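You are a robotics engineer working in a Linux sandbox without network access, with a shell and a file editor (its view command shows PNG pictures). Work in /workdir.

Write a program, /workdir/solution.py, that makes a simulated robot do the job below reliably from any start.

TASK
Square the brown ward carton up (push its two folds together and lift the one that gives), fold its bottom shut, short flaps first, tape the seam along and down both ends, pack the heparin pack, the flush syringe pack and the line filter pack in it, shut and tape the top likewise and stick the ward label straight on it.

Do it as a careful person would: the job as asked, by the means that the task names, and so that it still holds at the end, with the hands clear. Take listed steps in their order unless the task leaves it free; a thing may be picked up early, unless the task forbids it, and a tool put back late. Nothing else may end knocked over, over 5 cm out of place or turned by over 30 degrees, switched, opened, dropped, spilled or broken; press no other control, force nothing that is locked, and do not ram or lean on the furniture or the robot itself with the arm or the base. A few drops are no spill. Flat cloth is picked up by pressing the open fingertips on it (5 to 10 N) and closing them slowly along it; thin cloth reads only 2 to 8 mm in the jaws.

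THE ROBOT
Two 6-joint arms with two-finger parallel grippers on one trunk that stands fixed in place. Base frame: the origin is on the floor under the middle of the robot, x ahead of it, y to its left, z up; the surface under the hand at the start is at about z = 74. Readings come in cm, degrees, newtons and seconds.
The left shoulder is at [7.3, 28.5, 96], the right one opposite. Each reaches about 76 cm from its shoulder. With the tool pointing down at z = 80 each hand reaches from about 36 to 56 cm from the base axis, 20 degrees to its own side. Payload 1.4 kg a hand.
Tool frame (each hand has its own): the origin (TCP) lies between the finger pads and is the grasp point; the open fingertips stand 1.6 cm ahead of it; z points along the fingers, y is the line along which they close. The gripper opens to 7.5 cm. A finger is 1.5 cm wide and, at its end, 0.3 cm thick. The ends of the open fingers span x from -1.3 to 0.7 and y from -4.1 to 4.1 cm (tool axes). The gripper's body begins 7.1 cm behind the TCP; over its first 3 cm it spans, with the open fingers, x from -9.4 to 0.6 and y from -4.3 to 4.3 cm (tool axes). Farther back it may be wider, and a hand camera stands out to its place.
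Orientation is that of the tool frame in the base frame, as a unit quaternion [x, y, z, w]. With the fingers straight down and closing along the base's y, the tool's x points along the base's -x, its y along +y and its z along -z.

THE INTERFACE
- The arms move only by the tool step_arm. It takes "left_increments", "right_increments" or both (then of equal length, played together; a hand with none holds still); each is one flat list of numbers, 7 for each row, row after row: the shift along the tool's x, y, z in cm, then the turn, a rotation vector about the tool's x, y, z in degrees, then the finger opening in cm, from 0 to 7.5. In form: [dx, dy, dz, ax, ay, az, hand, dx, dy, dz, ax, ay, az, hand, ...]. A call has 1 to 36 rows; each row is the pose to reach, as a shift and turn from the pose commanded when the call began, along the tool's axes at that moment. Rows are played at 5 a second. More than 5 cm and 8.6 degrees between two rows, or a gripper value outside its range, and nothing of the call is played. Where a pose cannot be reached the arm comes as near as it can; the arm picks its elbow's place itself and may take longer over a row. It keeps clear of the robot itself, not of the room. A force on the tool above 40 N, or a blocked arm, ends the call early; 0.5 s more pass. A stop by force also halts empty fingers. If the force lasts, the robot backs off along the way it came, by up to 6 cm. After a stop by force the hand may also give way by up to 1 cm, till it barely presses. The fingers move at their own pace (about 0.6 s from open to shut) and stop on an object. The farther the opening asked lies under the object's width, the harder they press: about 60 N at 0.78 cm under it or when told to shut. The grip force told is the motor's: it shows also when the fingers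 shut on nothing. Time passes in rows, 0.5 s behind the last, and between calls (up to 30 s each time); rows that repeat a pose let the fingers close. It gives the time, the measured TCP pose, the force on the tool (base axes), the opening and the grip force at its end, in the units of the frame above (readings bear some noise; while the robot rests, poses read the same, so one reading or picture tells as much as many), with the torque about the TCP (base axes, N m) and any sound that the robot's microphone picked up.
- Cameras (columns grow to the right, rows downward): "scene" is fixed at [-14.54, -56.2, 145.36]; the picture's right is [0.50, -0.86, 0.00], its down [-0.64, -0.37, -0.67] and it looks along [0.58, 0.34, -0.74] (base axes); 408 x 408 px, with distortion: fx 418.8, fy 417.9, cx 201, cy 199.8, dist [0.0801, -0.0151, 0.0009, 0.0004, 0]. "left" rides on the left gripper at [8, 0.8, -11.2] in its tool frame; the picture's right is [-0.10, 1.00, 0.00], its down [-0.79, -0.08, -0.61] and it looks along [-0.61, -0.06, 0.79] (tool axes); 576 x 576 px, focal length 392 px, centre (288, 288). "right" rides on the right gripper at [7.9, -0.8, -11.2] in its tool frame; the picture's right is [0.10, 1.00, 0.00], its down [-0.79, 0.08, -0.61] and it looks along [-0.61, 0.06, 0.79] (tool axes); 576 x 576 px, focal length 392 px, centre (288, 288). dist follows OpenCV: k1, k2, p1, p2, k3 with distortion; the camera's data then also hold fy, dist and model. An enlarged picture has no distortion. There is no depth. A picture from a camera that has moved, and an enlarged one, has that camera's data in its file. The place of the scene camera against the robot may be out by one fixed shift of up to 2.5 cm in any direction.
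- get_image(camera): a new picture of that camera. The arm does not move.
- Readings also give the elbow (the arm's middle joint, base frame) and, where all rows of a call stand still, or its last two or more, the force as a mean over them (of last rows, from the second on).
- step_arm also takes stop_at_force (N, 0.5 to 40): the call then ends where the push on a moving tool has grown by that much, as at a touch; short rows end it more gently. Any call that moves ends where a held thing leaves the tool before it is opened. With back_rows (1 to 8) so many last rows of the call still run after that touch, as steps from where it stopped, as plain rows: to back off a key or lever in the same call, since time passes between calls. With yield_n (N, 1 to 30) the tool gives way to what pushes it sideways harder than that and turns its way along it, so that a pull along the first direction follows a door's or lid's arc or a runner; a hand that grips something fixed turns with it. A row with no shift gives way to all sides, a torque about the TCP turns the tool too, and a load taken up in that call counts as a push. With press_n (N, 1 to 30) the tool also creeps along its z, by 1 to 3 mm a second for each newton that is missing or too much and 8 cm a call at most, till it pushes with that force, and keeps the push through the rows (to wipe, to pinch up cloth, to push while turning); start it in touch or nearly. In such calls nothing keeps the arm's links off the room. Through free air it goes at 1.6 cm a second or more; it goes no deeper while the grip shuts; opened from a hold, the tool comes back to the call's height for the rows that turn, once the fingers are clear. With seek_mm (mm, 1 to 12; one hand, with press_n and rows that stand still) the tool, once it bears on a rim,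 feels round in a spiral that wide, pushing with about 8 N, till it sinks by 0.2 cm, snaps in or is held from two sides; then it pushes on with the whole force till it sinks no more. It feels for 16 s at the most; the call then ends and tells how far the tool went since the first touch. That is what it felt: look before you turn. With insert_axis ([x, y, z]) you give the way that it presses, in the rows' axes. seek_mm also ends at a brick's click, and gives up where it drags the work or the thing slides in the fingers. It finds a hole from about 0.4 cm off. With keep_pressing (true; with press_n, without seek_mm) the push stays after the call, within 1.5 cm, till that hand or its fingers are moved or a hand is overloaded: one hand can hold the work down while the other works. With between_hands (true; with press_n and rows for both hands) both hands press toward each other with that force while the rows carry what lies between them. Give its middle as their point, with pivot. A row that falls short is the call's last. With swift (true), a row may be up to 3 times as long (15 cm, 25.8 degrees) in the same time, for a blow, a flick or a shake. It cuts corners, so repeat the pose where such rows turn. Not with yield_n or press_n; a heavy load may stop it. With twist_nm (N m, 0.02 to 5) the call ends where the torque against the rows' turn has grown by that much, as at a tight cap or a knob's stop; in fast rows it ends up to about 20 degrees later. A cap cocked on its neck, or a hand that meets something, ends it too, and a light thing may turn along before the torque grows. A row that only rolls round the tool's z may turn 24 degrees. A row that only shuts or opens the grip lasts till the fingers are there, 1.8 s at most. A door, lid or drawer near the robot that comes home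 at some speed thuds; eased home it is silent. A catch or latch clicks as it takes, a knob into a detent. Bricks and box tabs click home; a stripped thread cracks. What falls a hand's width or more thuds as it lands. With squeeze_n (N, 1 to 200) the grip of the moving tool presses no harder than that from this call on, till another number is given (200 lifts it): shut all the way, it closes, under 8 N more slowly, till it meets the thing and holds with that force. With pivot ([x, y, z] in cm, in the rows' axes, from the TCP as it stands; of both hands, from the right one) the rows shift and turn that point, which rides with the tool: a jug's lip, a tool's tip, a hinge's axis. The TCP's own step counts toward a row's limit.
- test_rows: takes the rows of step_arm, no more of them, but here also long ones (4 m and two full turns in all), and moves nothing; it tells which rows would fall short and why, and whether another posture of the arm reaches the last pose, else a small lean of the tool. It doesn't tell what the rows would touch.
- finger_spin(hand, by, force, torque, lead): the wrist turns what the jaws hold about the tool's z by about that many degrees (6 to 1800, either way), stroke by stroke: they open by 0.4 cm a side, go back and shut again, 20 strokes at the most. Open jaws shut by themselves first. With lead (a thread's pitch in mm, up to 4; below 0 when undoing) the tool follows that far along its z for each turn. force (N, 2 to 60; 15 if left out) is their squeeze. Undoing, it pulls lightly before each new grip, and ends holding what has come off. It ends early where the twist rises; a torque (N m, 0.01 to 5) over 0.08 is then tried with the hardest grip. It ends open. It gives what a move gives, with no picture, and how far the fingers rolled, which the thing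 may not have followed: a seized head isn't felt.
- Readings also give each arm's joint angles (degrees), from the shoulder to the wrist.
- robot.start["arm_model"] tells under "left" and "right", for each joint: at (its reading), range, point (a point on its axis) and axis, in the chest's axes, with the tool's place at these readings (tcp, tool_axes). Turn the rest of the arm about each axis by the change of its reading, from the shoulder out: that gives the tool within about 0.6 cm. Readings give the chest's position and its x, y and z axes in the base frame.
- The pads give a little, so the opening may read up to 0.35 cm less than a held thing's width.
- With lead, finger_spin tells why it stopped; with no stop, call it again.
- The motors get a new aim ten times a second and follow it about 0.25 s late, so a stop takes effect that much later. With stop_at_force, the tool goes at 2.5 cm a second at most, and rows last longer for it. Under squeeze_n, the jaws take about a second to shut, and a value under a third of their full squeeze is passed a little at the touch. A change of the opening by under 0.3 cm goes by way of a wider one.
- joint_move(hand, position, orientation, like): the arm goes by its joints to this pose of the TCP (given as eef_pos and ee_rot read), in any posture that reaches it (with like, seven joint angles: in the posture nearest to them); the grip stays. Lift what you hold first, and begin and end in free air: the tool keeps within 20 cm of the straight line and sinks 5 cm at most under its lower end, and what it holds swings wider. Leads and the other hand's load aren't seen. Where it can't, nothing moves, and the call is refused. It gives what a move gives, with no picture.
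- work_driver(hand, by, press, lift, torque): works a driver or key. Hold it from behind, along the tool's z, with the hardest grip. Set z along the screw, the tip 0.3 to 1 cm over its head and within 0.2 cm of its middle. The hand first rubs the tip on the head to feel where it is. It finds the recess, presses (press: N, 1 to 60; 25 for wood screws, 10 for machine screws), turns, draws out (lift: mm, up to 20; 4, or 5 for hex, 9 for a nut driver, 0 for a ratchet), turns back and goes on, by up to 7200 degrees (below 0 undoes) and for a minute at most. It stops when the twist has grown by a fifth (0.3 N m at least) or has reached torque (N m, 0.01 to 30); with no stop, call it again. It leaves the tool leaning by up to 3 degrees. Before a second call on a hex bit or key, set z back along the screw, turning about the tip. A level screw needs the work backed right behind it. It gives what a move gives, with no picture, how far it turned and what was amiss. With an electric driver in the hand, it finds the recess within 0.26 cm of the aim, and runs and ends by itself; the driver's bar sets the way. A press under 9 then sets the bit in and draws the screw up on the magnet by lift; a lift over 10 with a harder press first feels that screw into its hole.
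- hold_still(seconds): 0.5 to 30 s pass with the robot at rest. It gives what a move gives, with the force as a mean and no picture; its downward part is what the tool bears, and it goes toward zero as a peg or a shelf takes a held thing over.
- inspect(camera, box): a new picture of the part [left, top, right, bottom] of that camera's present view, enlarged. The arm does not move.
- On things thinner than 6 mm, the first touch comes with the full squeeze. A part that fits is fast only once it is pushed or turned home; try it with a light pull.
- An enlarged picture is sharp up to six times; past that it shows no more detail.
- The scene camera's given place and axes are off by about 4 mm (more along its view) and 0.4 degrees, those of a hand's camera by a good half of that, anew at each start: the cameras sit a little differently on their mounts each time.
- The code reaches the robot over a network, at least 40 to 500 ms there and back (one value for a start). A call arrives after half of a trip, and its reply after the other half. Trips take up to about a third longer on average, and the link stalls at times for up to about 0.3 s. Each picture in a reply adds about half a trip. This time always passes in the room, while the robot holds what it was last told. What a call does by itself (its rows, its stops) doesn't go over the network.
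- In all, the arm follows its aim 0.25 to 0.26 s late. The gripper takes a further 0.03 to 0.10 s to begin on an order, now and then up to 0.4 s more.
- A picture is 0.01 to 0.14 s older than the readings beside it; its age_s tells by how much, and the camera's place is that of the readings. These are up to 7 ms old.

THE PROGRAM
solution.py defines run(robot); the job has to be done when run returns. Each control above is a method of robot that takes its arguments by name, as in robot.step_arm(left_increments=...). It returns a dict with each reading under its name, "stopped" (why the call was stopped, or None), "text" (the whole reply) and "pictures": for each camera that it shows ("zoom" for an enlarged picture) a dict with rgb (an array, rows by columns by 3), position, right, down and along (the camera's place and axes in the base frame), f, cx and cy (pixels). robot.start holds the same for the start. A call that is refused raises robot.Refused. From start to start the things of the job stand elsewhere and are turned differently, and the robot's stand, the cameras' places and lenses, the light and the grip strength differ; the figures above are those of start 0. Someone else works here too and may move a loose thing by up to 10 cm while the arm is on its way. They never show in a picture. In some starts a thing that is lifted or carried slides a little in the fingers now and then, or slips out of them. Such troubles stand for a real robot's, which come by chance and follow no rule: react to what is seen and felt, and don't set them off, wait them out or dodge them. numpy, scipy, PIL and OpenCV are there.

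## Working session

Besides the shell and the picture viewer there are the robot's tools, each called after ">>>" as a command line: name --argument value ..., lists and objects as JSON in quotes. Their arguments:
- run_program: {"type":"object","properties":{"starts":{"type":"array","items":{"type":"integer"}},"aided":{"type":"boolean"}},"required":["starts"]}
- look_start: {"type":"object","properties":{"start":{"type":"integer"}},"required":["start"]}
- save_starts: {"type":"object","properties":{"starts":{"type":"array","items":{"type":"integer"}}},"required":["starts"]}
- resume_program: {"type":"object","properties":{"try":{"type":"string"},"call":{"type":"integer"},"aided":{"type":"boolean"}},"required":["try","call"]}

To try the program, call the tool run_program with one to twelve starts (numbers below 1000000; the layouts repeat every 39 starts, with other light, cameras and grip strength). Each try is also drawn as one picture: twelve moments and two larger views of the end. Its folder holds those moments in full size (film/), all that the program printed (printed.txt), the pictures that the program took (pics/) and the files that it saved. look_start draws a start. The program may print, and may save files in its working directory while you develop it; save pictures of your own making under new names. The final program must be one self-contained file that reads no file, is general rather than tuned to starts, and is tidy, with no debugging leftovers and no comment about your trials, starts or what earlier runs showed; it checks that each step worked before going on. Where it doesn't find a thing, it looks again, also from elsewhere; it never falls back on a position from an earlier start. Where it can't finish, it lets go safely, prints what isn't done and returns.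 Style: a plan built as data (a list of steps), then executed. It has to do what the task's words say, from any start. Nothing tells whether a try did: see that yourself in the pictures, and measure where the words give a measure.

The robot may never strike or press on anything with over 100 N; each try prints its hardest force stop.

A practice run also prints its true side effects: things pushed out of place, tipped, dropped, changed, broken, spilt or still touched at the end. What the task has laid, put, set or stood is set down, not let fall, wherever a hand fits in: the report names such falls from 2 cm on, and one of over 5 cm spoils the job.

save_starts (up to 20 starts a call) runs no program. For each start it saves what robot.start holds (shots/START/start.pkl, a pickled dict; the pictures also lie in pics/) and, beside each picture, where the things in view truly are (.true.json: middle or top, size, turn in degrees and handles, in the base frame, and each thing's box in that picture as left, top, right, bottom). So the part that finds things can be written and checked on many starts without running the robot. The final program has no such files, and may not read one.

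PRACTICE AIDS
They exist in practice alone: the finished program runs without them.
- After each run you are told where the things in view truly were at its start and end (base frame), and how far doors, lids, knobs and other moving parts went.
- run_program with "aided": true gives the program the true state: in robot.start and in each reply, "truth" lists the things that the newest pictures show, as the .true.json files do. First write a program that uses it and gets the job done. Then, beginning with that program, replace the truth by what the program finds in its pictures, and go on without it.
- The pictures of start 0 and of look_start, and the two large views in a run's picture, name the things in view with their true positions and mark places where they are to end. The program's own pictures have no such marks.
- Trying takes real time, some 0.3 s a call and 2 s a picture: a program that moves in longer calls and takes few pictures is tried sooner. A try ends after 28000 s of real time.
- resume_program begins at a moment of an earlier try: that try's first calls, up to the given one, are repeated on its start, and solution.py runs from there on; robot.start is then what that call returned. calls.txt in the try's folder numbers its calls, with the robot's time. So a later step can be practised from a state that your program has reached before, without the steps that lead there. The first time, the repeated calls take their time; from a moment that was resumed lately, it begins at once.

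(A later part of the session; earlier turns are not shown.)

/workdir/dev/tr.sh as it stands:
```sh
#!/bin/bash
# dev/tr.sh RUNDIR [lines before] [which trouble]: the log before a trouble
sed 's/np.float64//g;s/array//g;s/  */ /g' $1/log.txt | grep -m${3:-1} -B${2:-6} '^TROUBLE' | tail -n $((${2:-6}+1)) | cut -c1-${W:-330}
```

```bash
cd /workdir && wc -l src/*.py && ls runs | tail -15 && cat src/j_tape.py
```

```text
   258 src/a_geometry.py
   182 src/b_driver.py
   164 src/c_room.py
   247 src/d_vision.py
   208 src/e_things.py
   166 src/f_scene.py
    97 src/g_slide.py
   276 src/h_square.py
   155 src/i_fold.py
   290 src/j_tape.py
    82 src/k_turn.py
   122 src/l_pack.py
   181 src/m_label.py
    90 src/n_plan.py
  2518 total
093_start20
093_start21
093_start23
094_start24
094_start25
094_start26
094_start27
094_start28
094_start29
094_start30
094_start31
094_start32
094_start33
094_start34
094_start35


# ---------------------------------------------------------------- the tape gun

GUN, GUN_WEIGHT, HANDLE = 'tape gun', 4.9, 2.2
ROLLER, GUN_MIDDLE = np.array([14.15, -5, 2.9]), np.array([2.5, -0.5, 2.9])
# The gun lies nose away, but is worked with the hand the other way round: so it is first turned on the table.
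TURNING_GRIPS = [(abs(lean) * 0.02 + abs(x + 7) * 0.1, Pose([x, -1.75, 2.9], turn(Y * lean) @ axes(-Z, x=-X)))
                 for x, most in ((-6, -12), (-7.5, 0), (-9, 10)) for lean in (-24, -12, 0, 10) if lean <= most]
WORKING_GRIP = Pose([-5, -1.75, 2.9], axes(heading(0, -65), x=X))
# The roller's way in the carton's frame: x, z, the nose's tilt, and the push along x and z.
TAPE_START = [(-14.2, -5.1, 90, 0, 0), (-12.4, -4.8, 90, 3, 1), (-12.4, -4.6, 90, 7, 1), (-12.4, -3.6, 90, 7, 1)]
TAPE_ON = [(-12.4, -2, 90, 6, 1), (-12.4, 0.2, 90, 5, 1), (-12.05, 1.2, 86, 4, -2), (-11.2, 1.6, 82, 2, -5), (-8, 1.6, 70, 2, -7),
           (-4, 1.6, 70, 2, -7), (-0.3, 1.6, 72, 2, -7)]
TAPE_OFF = [(3.5, 1.6, 65, 2, -7), (7, 1.6, 55, 2, -7), (10.5, 1.6, 45, 2, -7), (13.4, 1, 37, 2, 0), (13.1, -1, 33, 0.5, -1.5)]
TAPE_DOWN = [(12.3, -1.3, 33, -4.5, -1.5), (12.3, -2.4, 33, -6, -2), (12.3, -3.5, 33, -6, -2), (12.3, -4.6, 33, -6, -2), (12.3, -4.7, 33, -7, -2)]
TAPE_CUT = [(13.2, -4.8, 45, 0, 0), (13.5, -4.8, 60, 0, 0), (15.3, -4.8, 75, 0, 0), (18, -5.5, 82, 0, 0), (20.5, -6, 85, 0, 0), (23, -6.5, 85, 0, 0),
            (25, -6.5, 87, 0, 0)]


class Taper(Folder):
    held = dropped = gun_start = None
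    strips = ()

    def grip_keys(self, frame, grip):
        return [frame @ grip + Z * 0.4, frame @ grip @ Pose(Z * -7)]

    def hover(self, name, grip, opening):
        """Brings the right hand before a grip and looks at the thing from there. False, if it has been moved."""
        self.arrive('right', self.grip_keys(foot(self.places[name]), grip)[1], opening)
        return self.locate(name, 'right', self.look('right')) < 2.5

    def take(self, name, grip, opening, width, lift, squeeze=200):
        """Shuts the right hand on a thing and lifts it a little. False, if it holds nothing of that width."""
        goal = foot(self.places[name]) @ grip
        if max(np.divide(self.command['right'].gap(goal @ Pose(Z * -7)), (3, 20))) > 1:
            self.arrive('right', goal @ Pose(Z * -7), opening)
        self.move('right', goal @ Pose(Z * -3.5), opening=opening, speed=2)
        self.settle('right', tries=1)
        self.move('right', goal, speed=1.2)
        more = self.grip('right', 0, squeeze) - width
        print('   take', name, round(more, 2))  #dev
        if not -0.7 < more < 0.4 + 3 * abs(grip.R[2, 1]):
            self.grip('right', opening)
            self.move('right', goal @ Pose(Z * -7), speed=2)
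            return False
        self.held, self.lying, self.held_width = name, self.places[name], width
        self.hold, self.load['right'] = grip, carried(grip.inverse(), BALLS[name])
        self.put(name, None)
        self.move('right', goal + lift, speed=1.2)
        self.keep_hold()
        return True

    def holds(self):
        return self.width('right') > self.held_width - 1.3

    def keep_hold(self):
        if not self.holds():
            raise Slip('the %s has slipped from the fingers' % self.held)

    def release(self):
        self.held, self.load['right'] = None, EMPTY

    def lay(self, name, place, opening):
        goal = foot(place) @ self.hold
        if max(self.command['right'].gap(goal)) > 2:
            self.travel('right', goal + Z * 5)
        self.move('right', goal + Z, goal, speed=0.8)
        self.grip('right', opening)
        self.release()
        self.put(name, place)
        self.move('right', goal @ Pose(Z * -7), speed=2)

    def turning_grip(self, *frames):
        _, grip, room, _ = self.best('right', TURNING_GRIPS, lambda grip: [pose for frame in frames for pose in self.grip_keys(frame, grip)],
                                     opening=5, skip=(GUN, 'table', 'arm'))
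        return grip, room

    def turning_way(self, place):
        """The grip and the frames by which the gun is best swung round to this place, and the room that they leave."""
        fixed, start, best = Obstacles(self.things, (GUN,)), foot(self.places[GUN]), (-99, None, None)
        shift = np.r_[(place - self.places[GUN])[:2], 0]
        for delay, detour in product((1, 2, 0.5), sorted(product(range(-6, 7, 3), range(-6, 10, 3), [0]), key=np.linalg.norm)):
            frames = [Pose(start.p + shift * share + np.multiply(detour, abs(sin(180 * share)) ** 0.5), start.toward(foot(place), share ** delay).R)
                      for share in np.linspace(0, 1, 9)]
            room = min(fixed.nearest(carried(frame, BALLS[GUN]))[0] for frame in frames) + 1
            if room > best[0]:
                grip, hand_room = self.turning_grip(*frames[::2])
                best = max(best, (min(room, hand_room), grip, frames), key=lambda way: way[0])
            if best[0] > 1.5:
                break
        return best

    def turn_gun(self, place):
        for _ in range(4):
            room, grip, frames = self.turning_way(place)
            if room < -0.5:
                raise Trouble('there is no room to turn the tape gun')
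            if self.hover(GUN, grip, 5) and self.take(GUN, grip, 5, HANDLE, Z * 0.7):
                self.move('right', *[frame @ grip + Z * 0.7 for frame in frames[1:]], speed=1.5, spin=4)
                self.lay(GUN, place, 5)
                if self.locate(GUN, 'right', self.look('right')) < 2:
                    return
        raise Trouble('the tape gun could not be turned')

    def stage_gun(self):
        """Lays the gun where the working grip can be taken, out of the carton's way."""
        self.shift_until(GUN, lambda frame, slack: self.turning_grip(frame)[1] > 0.4 + 0.8 * slack, force=9)
        here = self.places[GUN]
        self.gun_start = here if self.gun_start is None else self.gun_start
        fixed, gauge = Obstacles(self.things, (GUN,)), self.gauge('right', 4.5, (GUN, 'table', 'arm'))
        zone, places = self.claim(), []
        for shift in product(range(-10, 17, 2), range(-10, 17, 2), range(-10, 121, 10)):
            place = self.gun_start + shift
            frame = foot(place)
            room = gauge(self.grip_keys(frame, WORKING_GRIP), 0.5)[0]
            if room > 0.5:
                balls = carried(frame, BALLS[GUN])
                room = min(room, fixed.nearest(balls)[0], between(balls, zone) + 1, self.desk.margin(frame.at(HUB)) - 4,
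                           Obstacles(TRUNK).nearest(balls + [0, 0, 4, 0])[0], 2)
                places += [(np.hypot(*(place - here)[:2]) * 0.05 + abs(shift[2]) * 0.005 - room, tuple(place))] * int(room > 0.3)
        best = -0.5, None
        for _, place in sorted(places)[:40]:
            best = max(best, (self.turning_way(place)[0] if any(place != here) else 2, place), key=lambda pair: pair[0])
            if best[0] > 0:
                break
        if best[1] is None:
            raise Trouble('there is no place to lay the tape gun ready')
        self.gun_stage = np.array(best[1])
        print('   stage', self.gun_home.round(), self.gun_start.round(), self.gun_stage.round())  #dev
        if any(self.gun_stage != here):
            self.turn_gun(self.gun_stage)

    def return_gun(self):
        self.rest('left')
        self.locate(GUN, 'right')
        if np.linalg.norm((self.places[GUN] - self.gun_start) / (1, 1, 5)) > 2.5:
            self.turn_gun(self.gun_start)
        for _ in range(3):
            if np.hypot(*(self.places[GUN] - self.gun_home)[:2]) < 2.5:
                return
            here = foot(self.places[GUN])
            self.slide(GUN, [here.toward(foot(self.gun_home), share) for share in np.linspace(0, 1, 8)], 9)
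        raise Trouble('the tape gun does not slide back to its place')

    def upright(self, x, z, tilt, y=0):
        """The right hand's pose for the roller at this place in the carton's frame."""
        R = np.column_stack([heading(180, -tilt), heading(180, 90 - tilt), Y])
        return self.carton.frame @ placing(np.array([x, y, z]), R, ROLLER) @ self.hold

    def bearing_on(self, pose, force):
        """The command that carries the gun at this pose and presses its roller on with this force."""
        roller, middle, lift = self.hold.local(ROLLER), self.hold.local(GUN_MIDDLE), Z * GUN_WEIGHT
        return pushing('right', pose, force + lift, roller, cross(pose.R @ (middle - roller), lift) * 0.01)

    def check_gun(self):
        """The left hand looks how the gun lies in the right one, and where that puts it against the carton. True, if it is fit to work."""
        views = self.watch('left', self.carton.frame.at(0, 0, 7), 42, 35, OPEN)
        tool, height = self.pose('right'), self.carton.height

        def hold(values):
            return Pose(self.hold.p + values[:3], turn(values[3:]) @ self.hold.R)

        def gun(values):
            return [('tape', box) for colour, box in parts_of(GUN, tool @ hold(values).inverse()) if colour != 'red']

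        cover, spread = Cover(views, ['tape']), np.array([1.2, 0.4, 1, 1.5, 6, 1.5])
        _, start = climb(lambda values: cover.sums(gun(values))[0] - 5 * ((values / spread) ** 2).sum(), np.zeros(6), spread, 3)
        fit = Fit(views, lambda values: gun(values[:6]) + Carton(values[6:], height).parts(), np.r_[np.zeros(6), self.carton.values],
                  np.r_[spread, 0.5, 0.5, 1.5, 1.5, 5, 5, 5, 5], self.calibration, start=np.r_[start, self.carton.values])
        count, match = agreement(views, gun(fit.values[:6]), self.screens())
        print('   gun in hand', start, fit.values[:6], fit.doubt[:6], count, round(match, 2), (fit.values[6:] - self.carton.values)[:3], gun_miss(self, tool @ hold(fit.values[:6]).inverse(), fit.values[6:]))  #dev
        if count < 15 or match < 0.5 or abs(fit.values[4]) > 14:
            return False
        self.learn(fit)
        self.hold = (tool @ hold(fit.values[:6]).inverse()).inverse() @ self.pose('right')
        self.stand(Carton(fit.values[6:], height))
        return True

    def fetch_gun(self):
        for _ in range(4):
            self.rest('left')
            self.locate(GUN, 'right')
            if self.gauge('right', 4.5, (GUN, 'table'))(self.grip_keys(foot(self.places[GUN]), WORKING_GRIP))[0] < 0.2:
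                self.stage_gun()
            if self.take(GUN, WORKING_GRIP, 4.5, HANDLE, Z * 4):
                self.travel('right', self.bearing_on(self.upright(-4, 9.5, 65), ZERO))
                self.keep_hold()
                if self.check_gun():
                    return
                self.lay(GUN, self.gun_stage, 4.5)
        raise Trouble('the tape gun could not be taken')

    def shut_flaps(self):
        """The open left hand comes down on both long flaps and follows them till they lie flat. Returns its pose there."""
        frame = self.carton.frame

        def astride(fold):
            pose = frame @ placing(np.array([7, 0, 0.4 + FOLD_RADIUS * cos(fold) + 0.3 * sin(fold)]), pointing(180, 45), TIP)
            return pose, min(OPEN, 2 * (FLAP - FOLD_RADIUS * sin(fold) + 0.3 * cos(fold)))

        self.arrive('left', astride(25)[0] + Z * 2, OPEN)
        self.play({'left': [(pushing('left', astride(fold)[0], -Z * 20 * ramp(fold, 35, 70)), astride(fold)[1]) for fold in (25, *range(30, 91, 4), 90)]})
        peek(self, 'shut', frame.local(self.pose('left').at(TIP)))  #dev
        if frame.local(self.pose('left').at(TIP))[2] > 1.8:
            raise Trouble('the long flaps do not shut')
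        self.stand(self.carton.folded(**dict.fromkeys(WALLS, 90)))
        return astride(90)[0]

    def roll_to(self, x, z, tilt, push_x, push_z):
        """Leads the roller to a place and takes out how it drifts wherever it does not press. Returns by how much it misses."""
        frame, force, text = self.carton.frame, np.array([push_x, 0, push_z]), ''
        with suppress(Trouble):
            pose = self.upright(x + self.drift[0], z + self.drift[2], tilt, self.drift[1])
            text = self.move('right', self.bearing_on(pose, frame.R @ force), speed=0.5, spin=3, rows=3)
        self.keep_hold()
        miss = [x, 0, z] - frame.local(self.pose('right').at(self.hold.local(ROLLER)))
        self.drift += 0.6 * np.clip(miss, -0.8, 0.8) * (abs(force) < 3) * (force.any() or x < 0 or Y)
        self.sounds += re.findall(r'\b(?:rip|snap)\b', text)
        print(f' {x},{z}:', *miss.round(1), *re.findall(r'\b(?:rip|snap)\b', text), end=';')  #dev
        return miss

    def roll(self, way):
        """Rolls along the way, and returns what the tape sounded like."""
        self.sounds = []
        for step in way:
            miss = self.roll_to(*step)
            if way is TAPE_DOWN and miss[2] < -0.5:
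                self.roll_to(13.6, step[1], 29, 0, -1.5)
                self.roll_to(*step)
            if way is TAPE_CUT and 'snap' in self.sounds:
                break
        return self.sounds

    def change_hold(self, astride):
        """The left hand gets out of the gun's way, and holds the carton down beside the seam instead. Returns its pose there."""
        axes, ahead = self.carton.frame.R, [self.upright(*step[:3]) for step in TAPE_OFF + TAPE_DOWN + TAPE_CUT]
        gun = {'gun %d %d' % (i, k): box for i, pose in enumerate(ahead) for k, (_, box) in enumerate(parts_of(GUN, pose @ self.hold.inverse()))}
        for shift in ((1.5, -0.5, 0.7), (5, -1.5, 1.8)):
            with suppress(Trouble):
                self.move('left', astride + axes @ shift, speed=1)
        return self.hold_down('left', [(x, -5.7, 0.6) for x in (3, 6, 0, -3)], axes @ [2, 0, -22], skip=('flap',),
                              other=np.vstack([arm_balls('right', pose, 2) for pose in ahead]), extra=gun)

    def run_gun(self):
        """Lays one strip from the far wall over the seam to the near wall, and notes whether it took at the start and ran on unbroken."""
        self.travel('right', self.bearing_on(self.upright(-16, -3, 90), ZERO))
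        astride, self.drift = self.shut_flaps(), np.zeros(3)
        start, sounds = self.roll(TAPE_START), self.roll(TAPE_ON)
        peek(self, 'half')  #dev
        holder = self.change_hold(astride)
        sounds += self.roll(TAPE_OFF)
        self.roll(TAPE_DOWN)
        peek(self, 'down')  #dev
        self.roll(TAPE_CUT)
        self.strips += (start[-1:] == ['rip'] and 'snap' not in sounds,)
        self.move('right', self.bearing_on(self.upright(21, -4, 85), ZERO), speed=1)
        self.let_go('left', holder)
        self.move('right', *[self.bearing_on(self.upright(*step), ZERO) for step in ((19, 4, 88, 4), (8, 7, 88, 7))], speed=2)
        self.rest('left')
        self.lay(GUN, self.gun_stage, 4.5)

    def taped(self, views, points):
        """Which of the points on the carton's middle plane show tape: a deeper orange than the card on both sides."""
        frame, marks = self.carton.frame, np.zeros(len(points), bool)
        for view in views:
            pixels = view.project(frame.at(points[:, None] + np.outer((-5.2, -0.6, 0.6, 5.2), Y)))
            orange = sample(view.orange, pixels)
            marks |= (sample(view.open, pixels).min(axis=1) > 0.9) & (orange[:, 1:3].min(axis=1) - orange[:, ::3].min(axis=1) > 0.25)
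        return marks

    def tape_lies(self):
        """Whether the pictures show the flaps shut, and tape all along the seam and well down the near wall."""
        views = self.find_carton(self.carton.folded(inner=50, outer=50), loose=0)
        frame = self.carton.frame
        along = self.taped(views, np.outer(np.arange(-10, 10.1), X) + Z * 0.6)
        views = self.watch('left', frame.at(9, 0, -2), 28, facing=frame.R[:, 0])
        self.stand(Carton(self.fit_carton(views, self.carton, 0).values, self.carton.height))
        down = self.taped(views, X * 11.2 - np.outer(np.arange(0.5, 10, 0.5), Z))
        print('   tape', *(''.join('.#'[int(k)] for k in marks) for marks in (along, down)))  #dev
        return min(self.carton.folds['inner'], self.carton.folds['outer']) > 80 and along.mean() > 0.9 and down[1:6].all()

    def tape(self):
        while not ((any(self.strips) or len(self.strips) > 1) and self.tape_lies()):
            if len(self.strips) > 2:
                raise Trouble('the tape does not lie along the seam and down the ends')
            self.straighten('site')
            self.fetch_gun()
            self.run_gun()
        self.strips = ()
```

```bash
cd /workdir && cat src/n_plan.py && cat src/g_slide.py && W=260 dev/tr.sh runs/094_start35 40 1
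```

```text
# ---------------------------------------------------------------- the job

PLAN = [('find the things', 'survey'),
        ('square the carton up', 'square_up'),
        ('lay the tape gun ready', 'stage_gun'),
        ("fold the bottom's short flaps", 'fold_short_flaps', 149),
        ("fold the bottom's long flaps", 'fold_long_flaps', 'site'),
        ('tape the bottom', 'tape'),
        ('turn the carton over', 'turn_over'),
        ('find a place for packing', 'choose_pack_site'),
        *[('pack the ' + name, 'pack', name) for name in PACKS],
        ('set the carton out for folding', 'straighten', 'turn_site'),
        ("fold the top's short flaps", 'fold_short_flaps', 140),
        ("fold the top's long flaps", 'fold_long_flaps', 'turn_site'),
        ('tape the top', 'tape'),
        ('stick the label on', 'stick_label'),
        ('put the tape gun back', 'return_gun'),
        ('clear the hands', 'rest', 'left', 'right')]


class Job(Labeller):
    def back_off(self, hand):
        """Lets go of what is pinched, and takes a hand out of a tight spot by the freest way."""
        self.sent[hand], self.lag[hand] = self.read(hand), Pose()
        self.take_stock(hand)
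        here = self.command[hand]
        if self.opening[hand] == 0 and self.width(hand) > 0.1 and not len(self.load[hand]):
            if not self.carton and here.p[2] > TABLE + 20:
                self.move(hand, here + Z * (TABLE + 19 - here.p[2]), speed=1.5)
            insist(self.grip, hand, min(OPEN, self.width(hand) + 2.2))
            insist(self.move, hand, self.command[hand] @ Pose(Z * -6), speed=1.5)
        for _ in range(5):
            here, gauge = self.command[hand], self.gauge(hand)
            if gauge([here])[0] > 1.2:
                return
            ways = [unit(Z * up - here.R[:, 2] * back) * 4 for up, back in ((1, 0), (1, 1), (0, 1))]
            insist(self.move, hand, here + max(ways, key=lambda way: gauge([here + way / 2])[0] + gauge([here + way])[0]), speed=1.2)

    def free_hands(self):
        """Lays back what is held, or notes where it fell, and brings both hands to rest."""
        self.load['left'] = EMPTY
        if self.held and not self.holds():
            self.put(self.held, (*(self.pose('right') @ self.hold.inverse()).p[:2], self.lying[2]))
            self.dropped, self.held = self.held, None
        if not self.held:
            self.release()
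        for hand in SIDE:
            self.back_off(hand)
        self.rest('left')
        if self.held:
            self.lay(self.held, self.lying, OPEN)
        self.rest('right')

    def attempt(self, words, step, *arguments):
        """Does one step of the plan; after trouble it frees the hands, looks again and tries anew. True, if it worked."""
        for self.setbacks in range(5):
            try:
                if self.setbacks and self.carton:
                    self.find_carton(loose=12)
                if self.dropped == GUN:
                    self.locate(GUN, 'right')
                    self.dropped = None
                getattr(self, step)(*arguments)
                return True
            except Exception as trouble:
                print('Trouble while trying to %s: %s' % (words, trouble))
                where(trouble)  #dev
            for _ in range(2):
                try:
                    self.free_hands()
                    break
                except Exception as trouble:
                    print('Trouble while freeing the hands: %s' % trouble)
                    where(trouble)  #dev
        return False


def run(robot):
    job = Job(robot)
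    first = begin(job)  #dev
    for k, step in enumerate(PLAN):
        if not first <= k < LAST: continue  #dev
        LOG['step'] = step[1]; t = time.time()  #dev
        if not job.attempt(*step):
            print('Not done: ' + '; '.join(words for words, *_ in PLAN[k:]))
            return
        ended(job, k, t)  #dev
    print('The carton is packed, taped and labelled.')


# ---------------------------------------------------------------- sliding things over the table under a fingertip

STEPS = [(i, j) for i in (-1, 0, 1) for j in (-1, 0, 1) if i or j]
SHIFTS = np.stack(np.meshgrid(*[np.arange(-33, 33.1, 1.5)] * 2, [0], indexing='ij'), axis=-1)[:, :, 0]
PRESS_SPOTS = {'flat carton': [(x, y, 1.1) for x in (-8, 0, 9) for y in (-4, 4)], 'tape gun': [HUB + heading(a) * 2.4 for a in range(0, 360, 90)],
               **{name: [np.array([s * (size[0] / 2 - 2.2), 0, size[2]]) for s in (0, -1, 1)] for name, (_, size) in PACKS.items()}}


class Slider(Scene):
    def slide_way(self, name, accept):
        """The frames along the easiest way to a place that is accepted."""
        start = foot(self.places[name])
        balls, obstacles = carried(start, BALLS[name]), Obstacles({**self.things, **(TRUNK if name in PACKS else {})}, (name,))
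        gaps = np.array([obstacles.gaps((balls + np.insert(row, 3, 0, axis=1)[:, None]).reshape(-1, 4)).min(axis=0).reshape(len(row), -1).min(axis=1)
                         for row in SHIFTS])
        spots = start.p + SHIFTS
        reach = np.min([np.linalg.norm(spots - shoulder(hand) * [1, 1, 0] - Z * TABLE, axis=2) for hand in SIDE], axis=0)
        toll = 1 + 12 * ramp(gaps, 2.5, 0) + 200 * ramp(gaps, 0, -4) + 500 * ((self.desk.margin(spots) < 4) | (reach > 69))
        cost, home = np.full(gaps.shape, np.inf), (len(gaps) // 2,) * 2
        cost[home] = 0
        for _ in range(70):
            around = np.pad(cost, 1, constant_values=np.inf)
            cost = np.min([cost] + [np.roll(around, step, (0, 1))[1:-1, 1:-1] + toll * np.hypot(*step) for step in STEPS], axis=0)
        for cell in zip(*np.unravel_index(np.argsort(cost, axis=None), cost.shape)):
            if cost[cell] < 450 and (gaps[cell] > 1.5 or cell == home) and accept(start + SHIFTS[cell]):
                cells = [cell]
                while cells[-1] != home:
                    cells.append(min((tuple(np.clip(np.add(cells[-1], step), 0, len(cost) - 1)) for step in STEPS), key=cost.__getitem__))
                shifts = np.array([SHIFTS[cell] for cell in cells[::-1]])
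                shifts[1:-1] = (shifts[:-2] + shifts[1:-1] + shifts[2:]) / 3
                return [start + shift for shift in shifts]
        return None

    def slide_poses(self, frames, choice):
        spot, R = choice
        return [placing(frame.at(spot), frame.R @ frames[0].R.T @ R, TIP) for frame in frames]

    def slide_choice(self, name, frames, **options):
        """The hand, and its spot on the thing and its axes, that suit this way best; and the room they leave."""
        flat, results = name == 'flat carton', []
        keys = [frames[k] for k in sorted({0, len(frames) // 3, 2 * len(frames) // 3, len(frames) - 1})]
        for hand in SIDE:
            point = frames[len(frames) // 2].p
            if flat:
                ways = postures(hand, point, (-40, -20, 0, 20, 40), (55, 70)) + postures(hand, point, (0,), (90,), range(-90, 91, 30))
            else:
                ways = postures(hand, point, (-36, -18, 0, 18, 36), (48, 54, 66, 80, 95), (-90, -45, 0, 45, 90), 66)
            # A wide thing follows best when it is pressed at its front; a pack, which may tip, in its middle.
            costs = [0.4 * abs(spot[0]) if name in PACKS else 0.04 * (frames[0].at(spot) - frames[-1].at(spot)) @ frames[0].R @ unit(spot)
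                     for spot in PRESS_SPOTS[name]]
            choices = [(cost + more, (spot, R)) for cost, R in ways for more, spot in zip(costs, PRESS_SPOTS[name])]
            results.append((*self.best(hand, choices, lambda choice: [pose + Z * 0.5 for pose in self.slide_poses(keys, choice)], enough=1.8,
                                       opening=OPEN * flat, skip=(name, 'table')[:1 + flat], other=self.resting(OTHER[hand]), **options), hand))
        _, choice, room, _, hand = max(results, key=lambda result: result[0])
        return hand, choice, room

    def slide(self, name, frames, force):
        """Slides a thing along the frames and finds it anew. Stops short where no hand can follow."""
        hand, choice, room = self.slide_choice(name, frames)
        while room < 0.3 and len(frames) > 4:
            frames = frames[:len(frames) * 2 // 3]
            hand, choice, room = self.slide_choice(name, frames)
        if room < 0.1:
            raise Trouble('no hand gets at the ' + name)
        print('   slide', name, hand, frames[0].p[:2], frames[-1].p[:2], round(frames[-1].yaw - frames[0].yaw), 'room', round(room, 1))  #dev
        self.rest(OTHER[hand])
        back = Z * 3 - choice[1][:, 2] * 3
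        self.arrive(hand, self.slide_poses(frames, choice)[0] + back, OPEN * (name == 'flat carton'))
        seen = self.command[hand]
        if self.locate(name, hand, self.look(hand)) > 2.5:
            return
        found = foot(self.places[name])
        error = found.at(choice[0]) - frames[0].at(choice[0])
        poses = [pose + error * (1 - k / len(frames)) for k, pose in enumerate(self.slide_poses(frames, choice))]
        if self.command[hand].gap(seen)[0] > 3:
            self.travel(hand, poses[0] + back)
        self.move(hand, poses[0] + Z * 1.8, speed=2)
        self.settle(hand, tries=1)
        sink = self.touch(hand, poses[0] + Z * 0.8, -Z) - 0.8
        ahead = [ZERO] + [unit(b.p - a.p + 1e-6) for a, b in zip(poses, poses[1:])]
        self.move(hand, *[pushing(hand, pose - Z * sink, (way * 0.35 - Z) * force) for pose, way in zip(poses, ahead)], speed=1.2, spin=3, rows=2)
        self.move(hand, poses[-1] + Z * 1.5, poses[-1] + back, speed=1.5)
        self.put(name, (*frames[-1].p[:2], self.places[name][2] + wrap(frames[-1].yaw - frames[0].yaw)))
        self.locate(name, hand, self.look(hand))

    def shift_until(self, name, accept, force=7):
        """Slides a thing until its place is accepted; accept(frame, slack) is asked with more slack for a place yet to be reached."""
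        for _ in range(5):
            if accept(foot(self.places[name]), 0):
                return
            frames = self.slide_way(name, lambda frame: accept(frame, 1))
            if not frames:
                raise Trouble('there is no way to slide the ' + name)
            self.slide(name, frames, force)
        raise Trouble('the %s does not slide where it should' % name)
 ! 243 ['head pan, tilt: [-9.0, 60.5]']
 ! 245 ['head pan, tilt: [-9.0, 60.5]']
 ! 246 ['head pan, tilt: [-9.0, 60.5]']
 ! 247 ['head pan, tilt: [-9.0, 60.5]']
 ! 248 ['head pan, tilt: [-9.0, 60.5]']
 ! 249 ['head pan, tilt: [-9.0, 60.5]']
 ! 250 ['head pan, tilt: [-9.0, 60.5]']
 take tape gun -0.01
 ! 251 ['head pan, tilt: [-9.0, 60.5]']
 ! 252 ['head pan, tilt: [-9.0, 60.5]']
 ! 253 ['head pan, tilt: [-9.0, 60.5]']
 ! 254 ['head pan, tilt: [-9.0, 60.5]']
 gun in hand [-0.3 0. 1.5 0.38 -4.5 -0.38] [-0.27 -0.01 1.6 -0.14 -4.58 0.04] [0.41 0.38 0.53 1.45 2.23 1.42] 30 0.77 [-0.12 -0.15 0.05] ('miss', ([-1.2, 0.4, -0.1]), 90)
 ! 256 ['head pan, tilt: [-9.0, 60.5]']
 ! 257 ['head pan, tilt: [-9.0, 60.5]']
 ! 258 ['head pan, tilt: [-9.0, 60.5]']
 ! 259 ['head pan, tilt: [-9.0, 60.5]']
 ! 260 ['head pan, tilt: [-9.0, 60.5]']
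#261 shut [13.13 -0.37 -3.98] l[38.3, -26.5, 96.5] r[38.6, -26.2, 74.2] [32.7, -31.5, 85.3] 42.0 89 bbf=44 fbf=44 lbf=87 ltf=12 lw=89 rbf=87 rtf=1 rw=89
 ! 262 ['head pan, tilt: [-9.0, 60.5]']
 -14.2,-5.1: 0.5 0.1 -0.1; ! 263 ['head pan, tilt: [-9.0, 60.5]']
 -12.4,-4.8: 0.7 0.3 -0.2; ! 264 ['head pan, tilt: [-9.0, 60.5]']
 -12.4,-4.6: -0.8 -0.2 -0.0; ! 265 ['head pan, tilt: [-9.0, 60.5]']
 -12.4,-3.6: -1.0 -0.3 0.2; ! 266 ['head pan, tilt: [-9.0, 60.5]']
 -12.4,-2: -0.7 -0.1 0.2; ! 267 ['head pan, tilt: [-9.0, 60.5]']
 -12.4,0.2: -0.6 -0.0 -0.1; ! 268 ['head pan, tilt: [-9.0, 60.5]']
 -12.05,1.2: -0.3 -0.5 0.4; ! 269 ['head pan, tilt: [-9.0, 60.5]']
 -11.2,1.6: 0.5 -1.0 0.6; ! 270 ['head pan, tilt: [-9.0, 60.5]']
 -8,1.6: 1.9 -1.9 0.8; ! 271 ['head pan, tilt: [-9.0, 60.5]']
 -4,1.6: 1.1 -1.7 1.0; ! 272 ['head pan, tilt: [-9.0, 60.5]']
 -0.3,1.6: 3.5 -2.6 0.8;#273 half l[33.3, -23.0, 96.7] r[34.1, -23.7, 74.4] [27.1, -27.4, 85.6] -44.0 89 bbf=90 fbf=40 lbf=90 ltf=37 lw=89 rbf=90 rtf=3 rw=89
 ! 274 ['head pan, tilt: [-9.0, 60.5]']
 ! 275 ['head pan, tilt: [-9.0, 60.5]']
 hold [ 3. -5.7 0.6] [-0.71 0.3 -0.64] ((1.8151724923183892), 'carton outer wall')
 ! 278 ['head pan, tilt: [-9.0, 60.5]']
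 ! 279 ['head pan, tilt: [-9.0, 60.5]']
 ! 280 ['head pan, tilt: [-9.0, 60.5]']
 ! 281 ['head pan, tilt: [-9.0, 60.5]']
 ! 282 ['head pan, tilt: [-9.0, 60.5]']
Trouble while trying to tape the bottom: the tape gun has slipped from the fingers
TROUBLE 282 Slip ['tape:2042', 'run_gun:2005', 'roll:1980', 'roll_to:1969', 'keep_hold:1812']
```

```bash
cd /workdir && grep -v "head pan" runs/094_start35/log.txt | cut -c1-260 | sed -n '1,200p' | grep -n -A14 -B22 "take tape gun -0.01" | tail -50; ls runs/094_start35 runs/094_start35/pics | head -120 | tr '\n' ' '; sed -n 245,264p runs/094_start35/calls.txt | cut -c1-260
```

```text
33-   crease (np.float64(-2.0), 10, 8) (np.float64(1.1314256392410253), 'carton inner flap')
34-#156 astride [-4.59 -2.19 -2.87] l[31.8, -13.9, 86.9] r[42.9, -33.3, 86.9] b[44.2, -20.1, 86.9] [30.5, -27.1, 86.9] -60.0 90 lbf=27 lw=87 rbf=119 rtf=1 rw=87
35-#159 creased far 2.07 2.11 5.0 l[31.5, -14.0, 86.9] r[43.2, -33.1, 86.9] b[44.1, -19.9, 86.9] [30.6, -27.2, 86.9] -58.0 90 lbf=27 lw=86 rbf=146 rtf=1 rw=86
36-   carton [ 36.7 -24.1 121.4  -2.8  30.    0.2  88.4  -1.3] 257 0.94 ('miss', array([-0.6, -0.3, -0.8]), 'lbf=27 lw=87 rbf=87 rw=87')
37-   backs [-0.4   0.81 -0.42] [ 0.19 -0.38 -0.91]
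38-#175 bent near 0 [-5.56  0.09 -1.44] l[31.0, -13.9, 86.9] r[43.1, -32.7, 86.9] b[43.7, -19.4, 86.9] [30.4, -27.2, 86.9] -57.0 90 lbf=118 lw=87 rbf=87 rtf=1 rw=87
39-   carton [ 36.2 -23.3 122.   -3.   64.9   0.1  84.6  -1.2] 227 0.95 ('miss', array([-0.6, -0.3, -0.4]), 'lbf=69 lw=87 rbf=87 rw=87')
40-   crease (np.float64(-2.0), 10, 8) (np.float64(1.168414660939429), 'carton inner flap')
41-#187 astride [-4.77  2.27 -2.76] l[30.8, -13.5, 86.9] r[42.8, -32.4, 86.9] b[43.4, -19.1, 86.9] [30.1, -26.8, 86.9] -58.0 90 lbf=120 lw=87 rbf=87 rtf=1 rw=87
42-#191 creased near 2.01 2.06 2.7 l[31.2, -13.6, 86.9] r[42.7, -32.8, 86.9] b[43.7, -19.5, 86.9] [30.2, -26.9, 86.9] -59.0 90 lbf=147 lw=87 rbf=87 rtf=1 rw=87
43-   carton [ 36.  -23.3 119.6  -3.5  86.5   0.7  85.1  -0.9] 241 0.95 ('miss', array([-0.5, -0.4, -0. ]), 'lbf=88 lw=87 rbf=87 rw=87')
44-== 3 fold_short_flaps #197 163s cpu 50 
45-#203 pinched outer [0.  9.3 5.8] [-0.   -0.98 -0.17] l[31.0, -13.2, 86.9] r[42.1, -32.6, 86.9] b[43.3, -19.4, 86.9] [29.7, -26.4, 86.9] -60.0 90 btf=1 lbf=88 lw=87 rbf=87 rw=87
46-#206 twisted 78 l[30.8, -13.4, 86.9] r[42.0, -32.7, 86.9] b[43.2, -19.4, 86.9] [29.7, -26.7, 86.9] -60.0 90 bbf=79 lbf=89 lw=88 rbf=89 rtf=1 rw=88
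47-   carton [ 36.1 -23.4 119.7  -2.7  86.6   0.6  85.3  44.7] 245 0.91 ('miss', array([-0.5, -0.3, -0.7]), 'bbf=45 lbf=88 lw=88 rbf=88 rw=88')
48-#220 pinched inner [ 0.  -9.3  5.8] [ 0.    1.   -0.09] l[31.1, -13.3, 86.9] r[42.3, -32.6, 86.9] b[43.5, -19.4, 86.9] [29.9, -26.6, 86.9] -60.0 90 bbf=45 btf=1 lbf=88 lw=88 rbf=88 rw=88
49-#223 twisted 78 l[31.1, -13.1, 86.9] r[42.3, -32.5, 86.9] b[43.5, -19.2, 86.9] [29.9, -26.5, 86.9] -60.0 90 bbf=44 btf=1 fbf=79 lbf=89 lw=88 rbf=89 rw=88
50-   carton [ 36.4 -23.2 119.4  -2.3  85.5  43.1  84.9  44. ] 234 0.88 ('miss', array([-0.6, -0.3, -0.9]), 'bbf=44 fbf=45 lbf=88 lw=88 rbf=88 rw=88')
51-   carton [ 36.5 -23.2 119.2  -3.4  86.3  10.1  84.7  44.3] 162 0.64 ('miss', array([-0.5, -0.4, -1.1]), 'bbf=44 fbf=45 lbf=88 lw=88 rbf=88 rw=88')
52-== 4 fold_long_flaps #230 65s cpu 55 
53-#237 carried l[33.4, -12.9, 86.9] r[46.6, -30.9, 86.9] b[46.3, -17.5, 86.9] [33.7, -26.3, 86.9] -54.0 90 bbf=44 fbf=45 lbf=88 lw=89 rbf=88 rtf=1 rw=89
54-   carton [ 39.5 -22.2 125.3  -1.5  85.7  42.2  84.7  43.3] 220 0.9 ('miss', array([-0.5, -0.3, -0.9]), 'bbf=44 fbf=45 lbf=88 lw=89 rbf=88 rw=89')
55:   take tape gun -0.01
56-   gun in hand [-0.3   0.    1.5   0.38 -4.5  -0.38] [-0.27 -0.01  1.6  -0.14 -4.58  0.04] [0.41 0.38 0.53 1.45 2.23 1.42] 30 0.77 [-0.12 -0.15  0.05] ('miss', array([-1.2,  0.4, -0.1]), 90)
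57-#261 shut [13.13 -0.37 -3.98] l[38.3, -26.5, 96.5] r[38.6, -26.2, 74.2] [32.7, -31.5, 85.3] 42.0 89 bbf=44 fbf=44 lbf=87 ltf=12 lw=89 rbf=87 rtf=1 rw=89
58- -0.3,1.6: 3.5 -2.6 0.8;#273 half l[33.3, -23.0, 96.7] r[34.1, -23.7, 74.4] [27.1, -27.4, 85.6] -44.0 89 bbf=90 fbf=40 lbf=90 ltf=37 lw=89 rbf=90 rtf=3 rw=89
59-   hold [ 3.  -5.7  0.6] [-0.71  0.3  -0.64] (np.float64(1.8151724923183892), 'carton outer wall')
60-Trouble while trying to tape the bottom: the tape gun has slipped from the fingers
61-TROUBLE 282 Slip ['tape:2042', 'run_gun:2005', 'roll:1980', 'roll_to:1969', 'keep_hold:1812']
62-   carton [ 35.9 -27.9 140.8   3.8  88.2  89.6  90.   72.9] 139 0.47 ('miss', array([  3. ,   3.1, -88.6]), 'bbf=51 fbf=39 lbf=89 ltf=17 lw=87 rbf=89 rw=87')
63-   carton [ 34.7 -28.6 140.2   1.9  86.8  89.2  90.   84.7] 251 0.43 ('miss', array([  1.8,   2.4, -89.2]), 'bbf=51 fbf=39 lbf=89 ltf=17 lw=87 rw=87')
64-   carton [ 31.7 -28.5 121.9   3.   93.4  71.3  93.7  65.7] 154 0.31 ('miss', array([-1.2,  2.6, 72.5]), 'bbf=51 fbf=39 lbf=89 ltf=17 lw=87 rbf=89 rw=87')
65-Trouble while trying to tape the bottom: the carton is not standing where it was
66-TROUBLE 299 Trouble ['find_carton:1225']
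67-Trouble while freeing the hands: the right hand does not reach that far
68-TROUBLE 301 Trouble ['free_hands:2490', 'back_off:2479', 'insist:275', 'move:412', 'play:365', 'rows:351', 'for_motors:338']
69-Trouble while freeing the hands: the right hand does not reach that far
runs/094_start35: calls.txt film film.png log.txt pics printed.txt solution.py state_016_1.pkl state_103_2.pkl state_117_3.pkl state_197_4.pkl state_230_5.pkl views.pkl  runs/094_start35/pics: 000_left.json 000_left.png 000_right.json 000_right.png 000_scene.json 000_scene.png 002_right.json 002_right.png 005_left.json 005_left.png 007_right.json 007_right.png 010_right.json 010_right.png 012_right.json 012_right.png 015_right.json 015_right.png 017_left.json 017_left.png 019_left.json 019_left.png 026_right.json 026_right.png 028_right.json 028_right.png 041_right.json 041_right.png 043_right.json 043_right.png 047_right.json 047_right.png 059_right.json 059_right.png 064_left.json 064_left.png 087_scene.json 087_scene.png 095_scene.json 095_scene.png 101_scene.json 101_scene.png 106_scene.json 106_scene.png 108_scene.json 108_scene.png 110_scene.json 110_scene.png 115_scene.json 115_scene.png 117_scene.json 117_scene.png 121_left.json 121_left.png 124_right.json 124_right.png 128_right.json 128_right.png 140_right.json 140_right.png 148_scene.json 148_scene.png 151_scene.json 151_scene.png 156_left.json 156_left.png 158_right.json 158_right.png 165_scene.json 165_scene.png 168_scene.json 168_scene.png 173_left.json 173_left.png 175_right.json 175_right.png 182_scene.json 182_scene.png 185_scene.json 185_scene.png 190_left.json 190_left.png 192_right.json 192_right.png 202_scene.json 202_scene.png 206_left.json 206_left.png 208_right.json 208_right.png 215_scene.json 215_scene.png 219_scene.json 219_scene.png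 223_left.json 223_left.png 225_right.json 225_right.png 232_scene.json 232_scene.png 235_scene.json 235_scene.png 240_left.json 240_left.png 245 539.8 s step_arm
246 540.7 s step_arm
247 541.8 s step_arm
248 542.7 s step_arm
249 544.0 s step_arm
250 545.7 s step_arm
251 547.2 s step_arm
252 555.8 s step_arm
253 556.9 s step_arm
254 559.7 s step_arm
255 559.9 s get_image
256 563.9 s step_arm
257 565.8 s step_arm
258 566.7 s step_arm
259 567.6 s step_arm
260 572.5 s step_arm
261 572.7 s get_image
262 574.7 s step_arm
263 577.3 s step_arm
264 579.2 s step_arm
```

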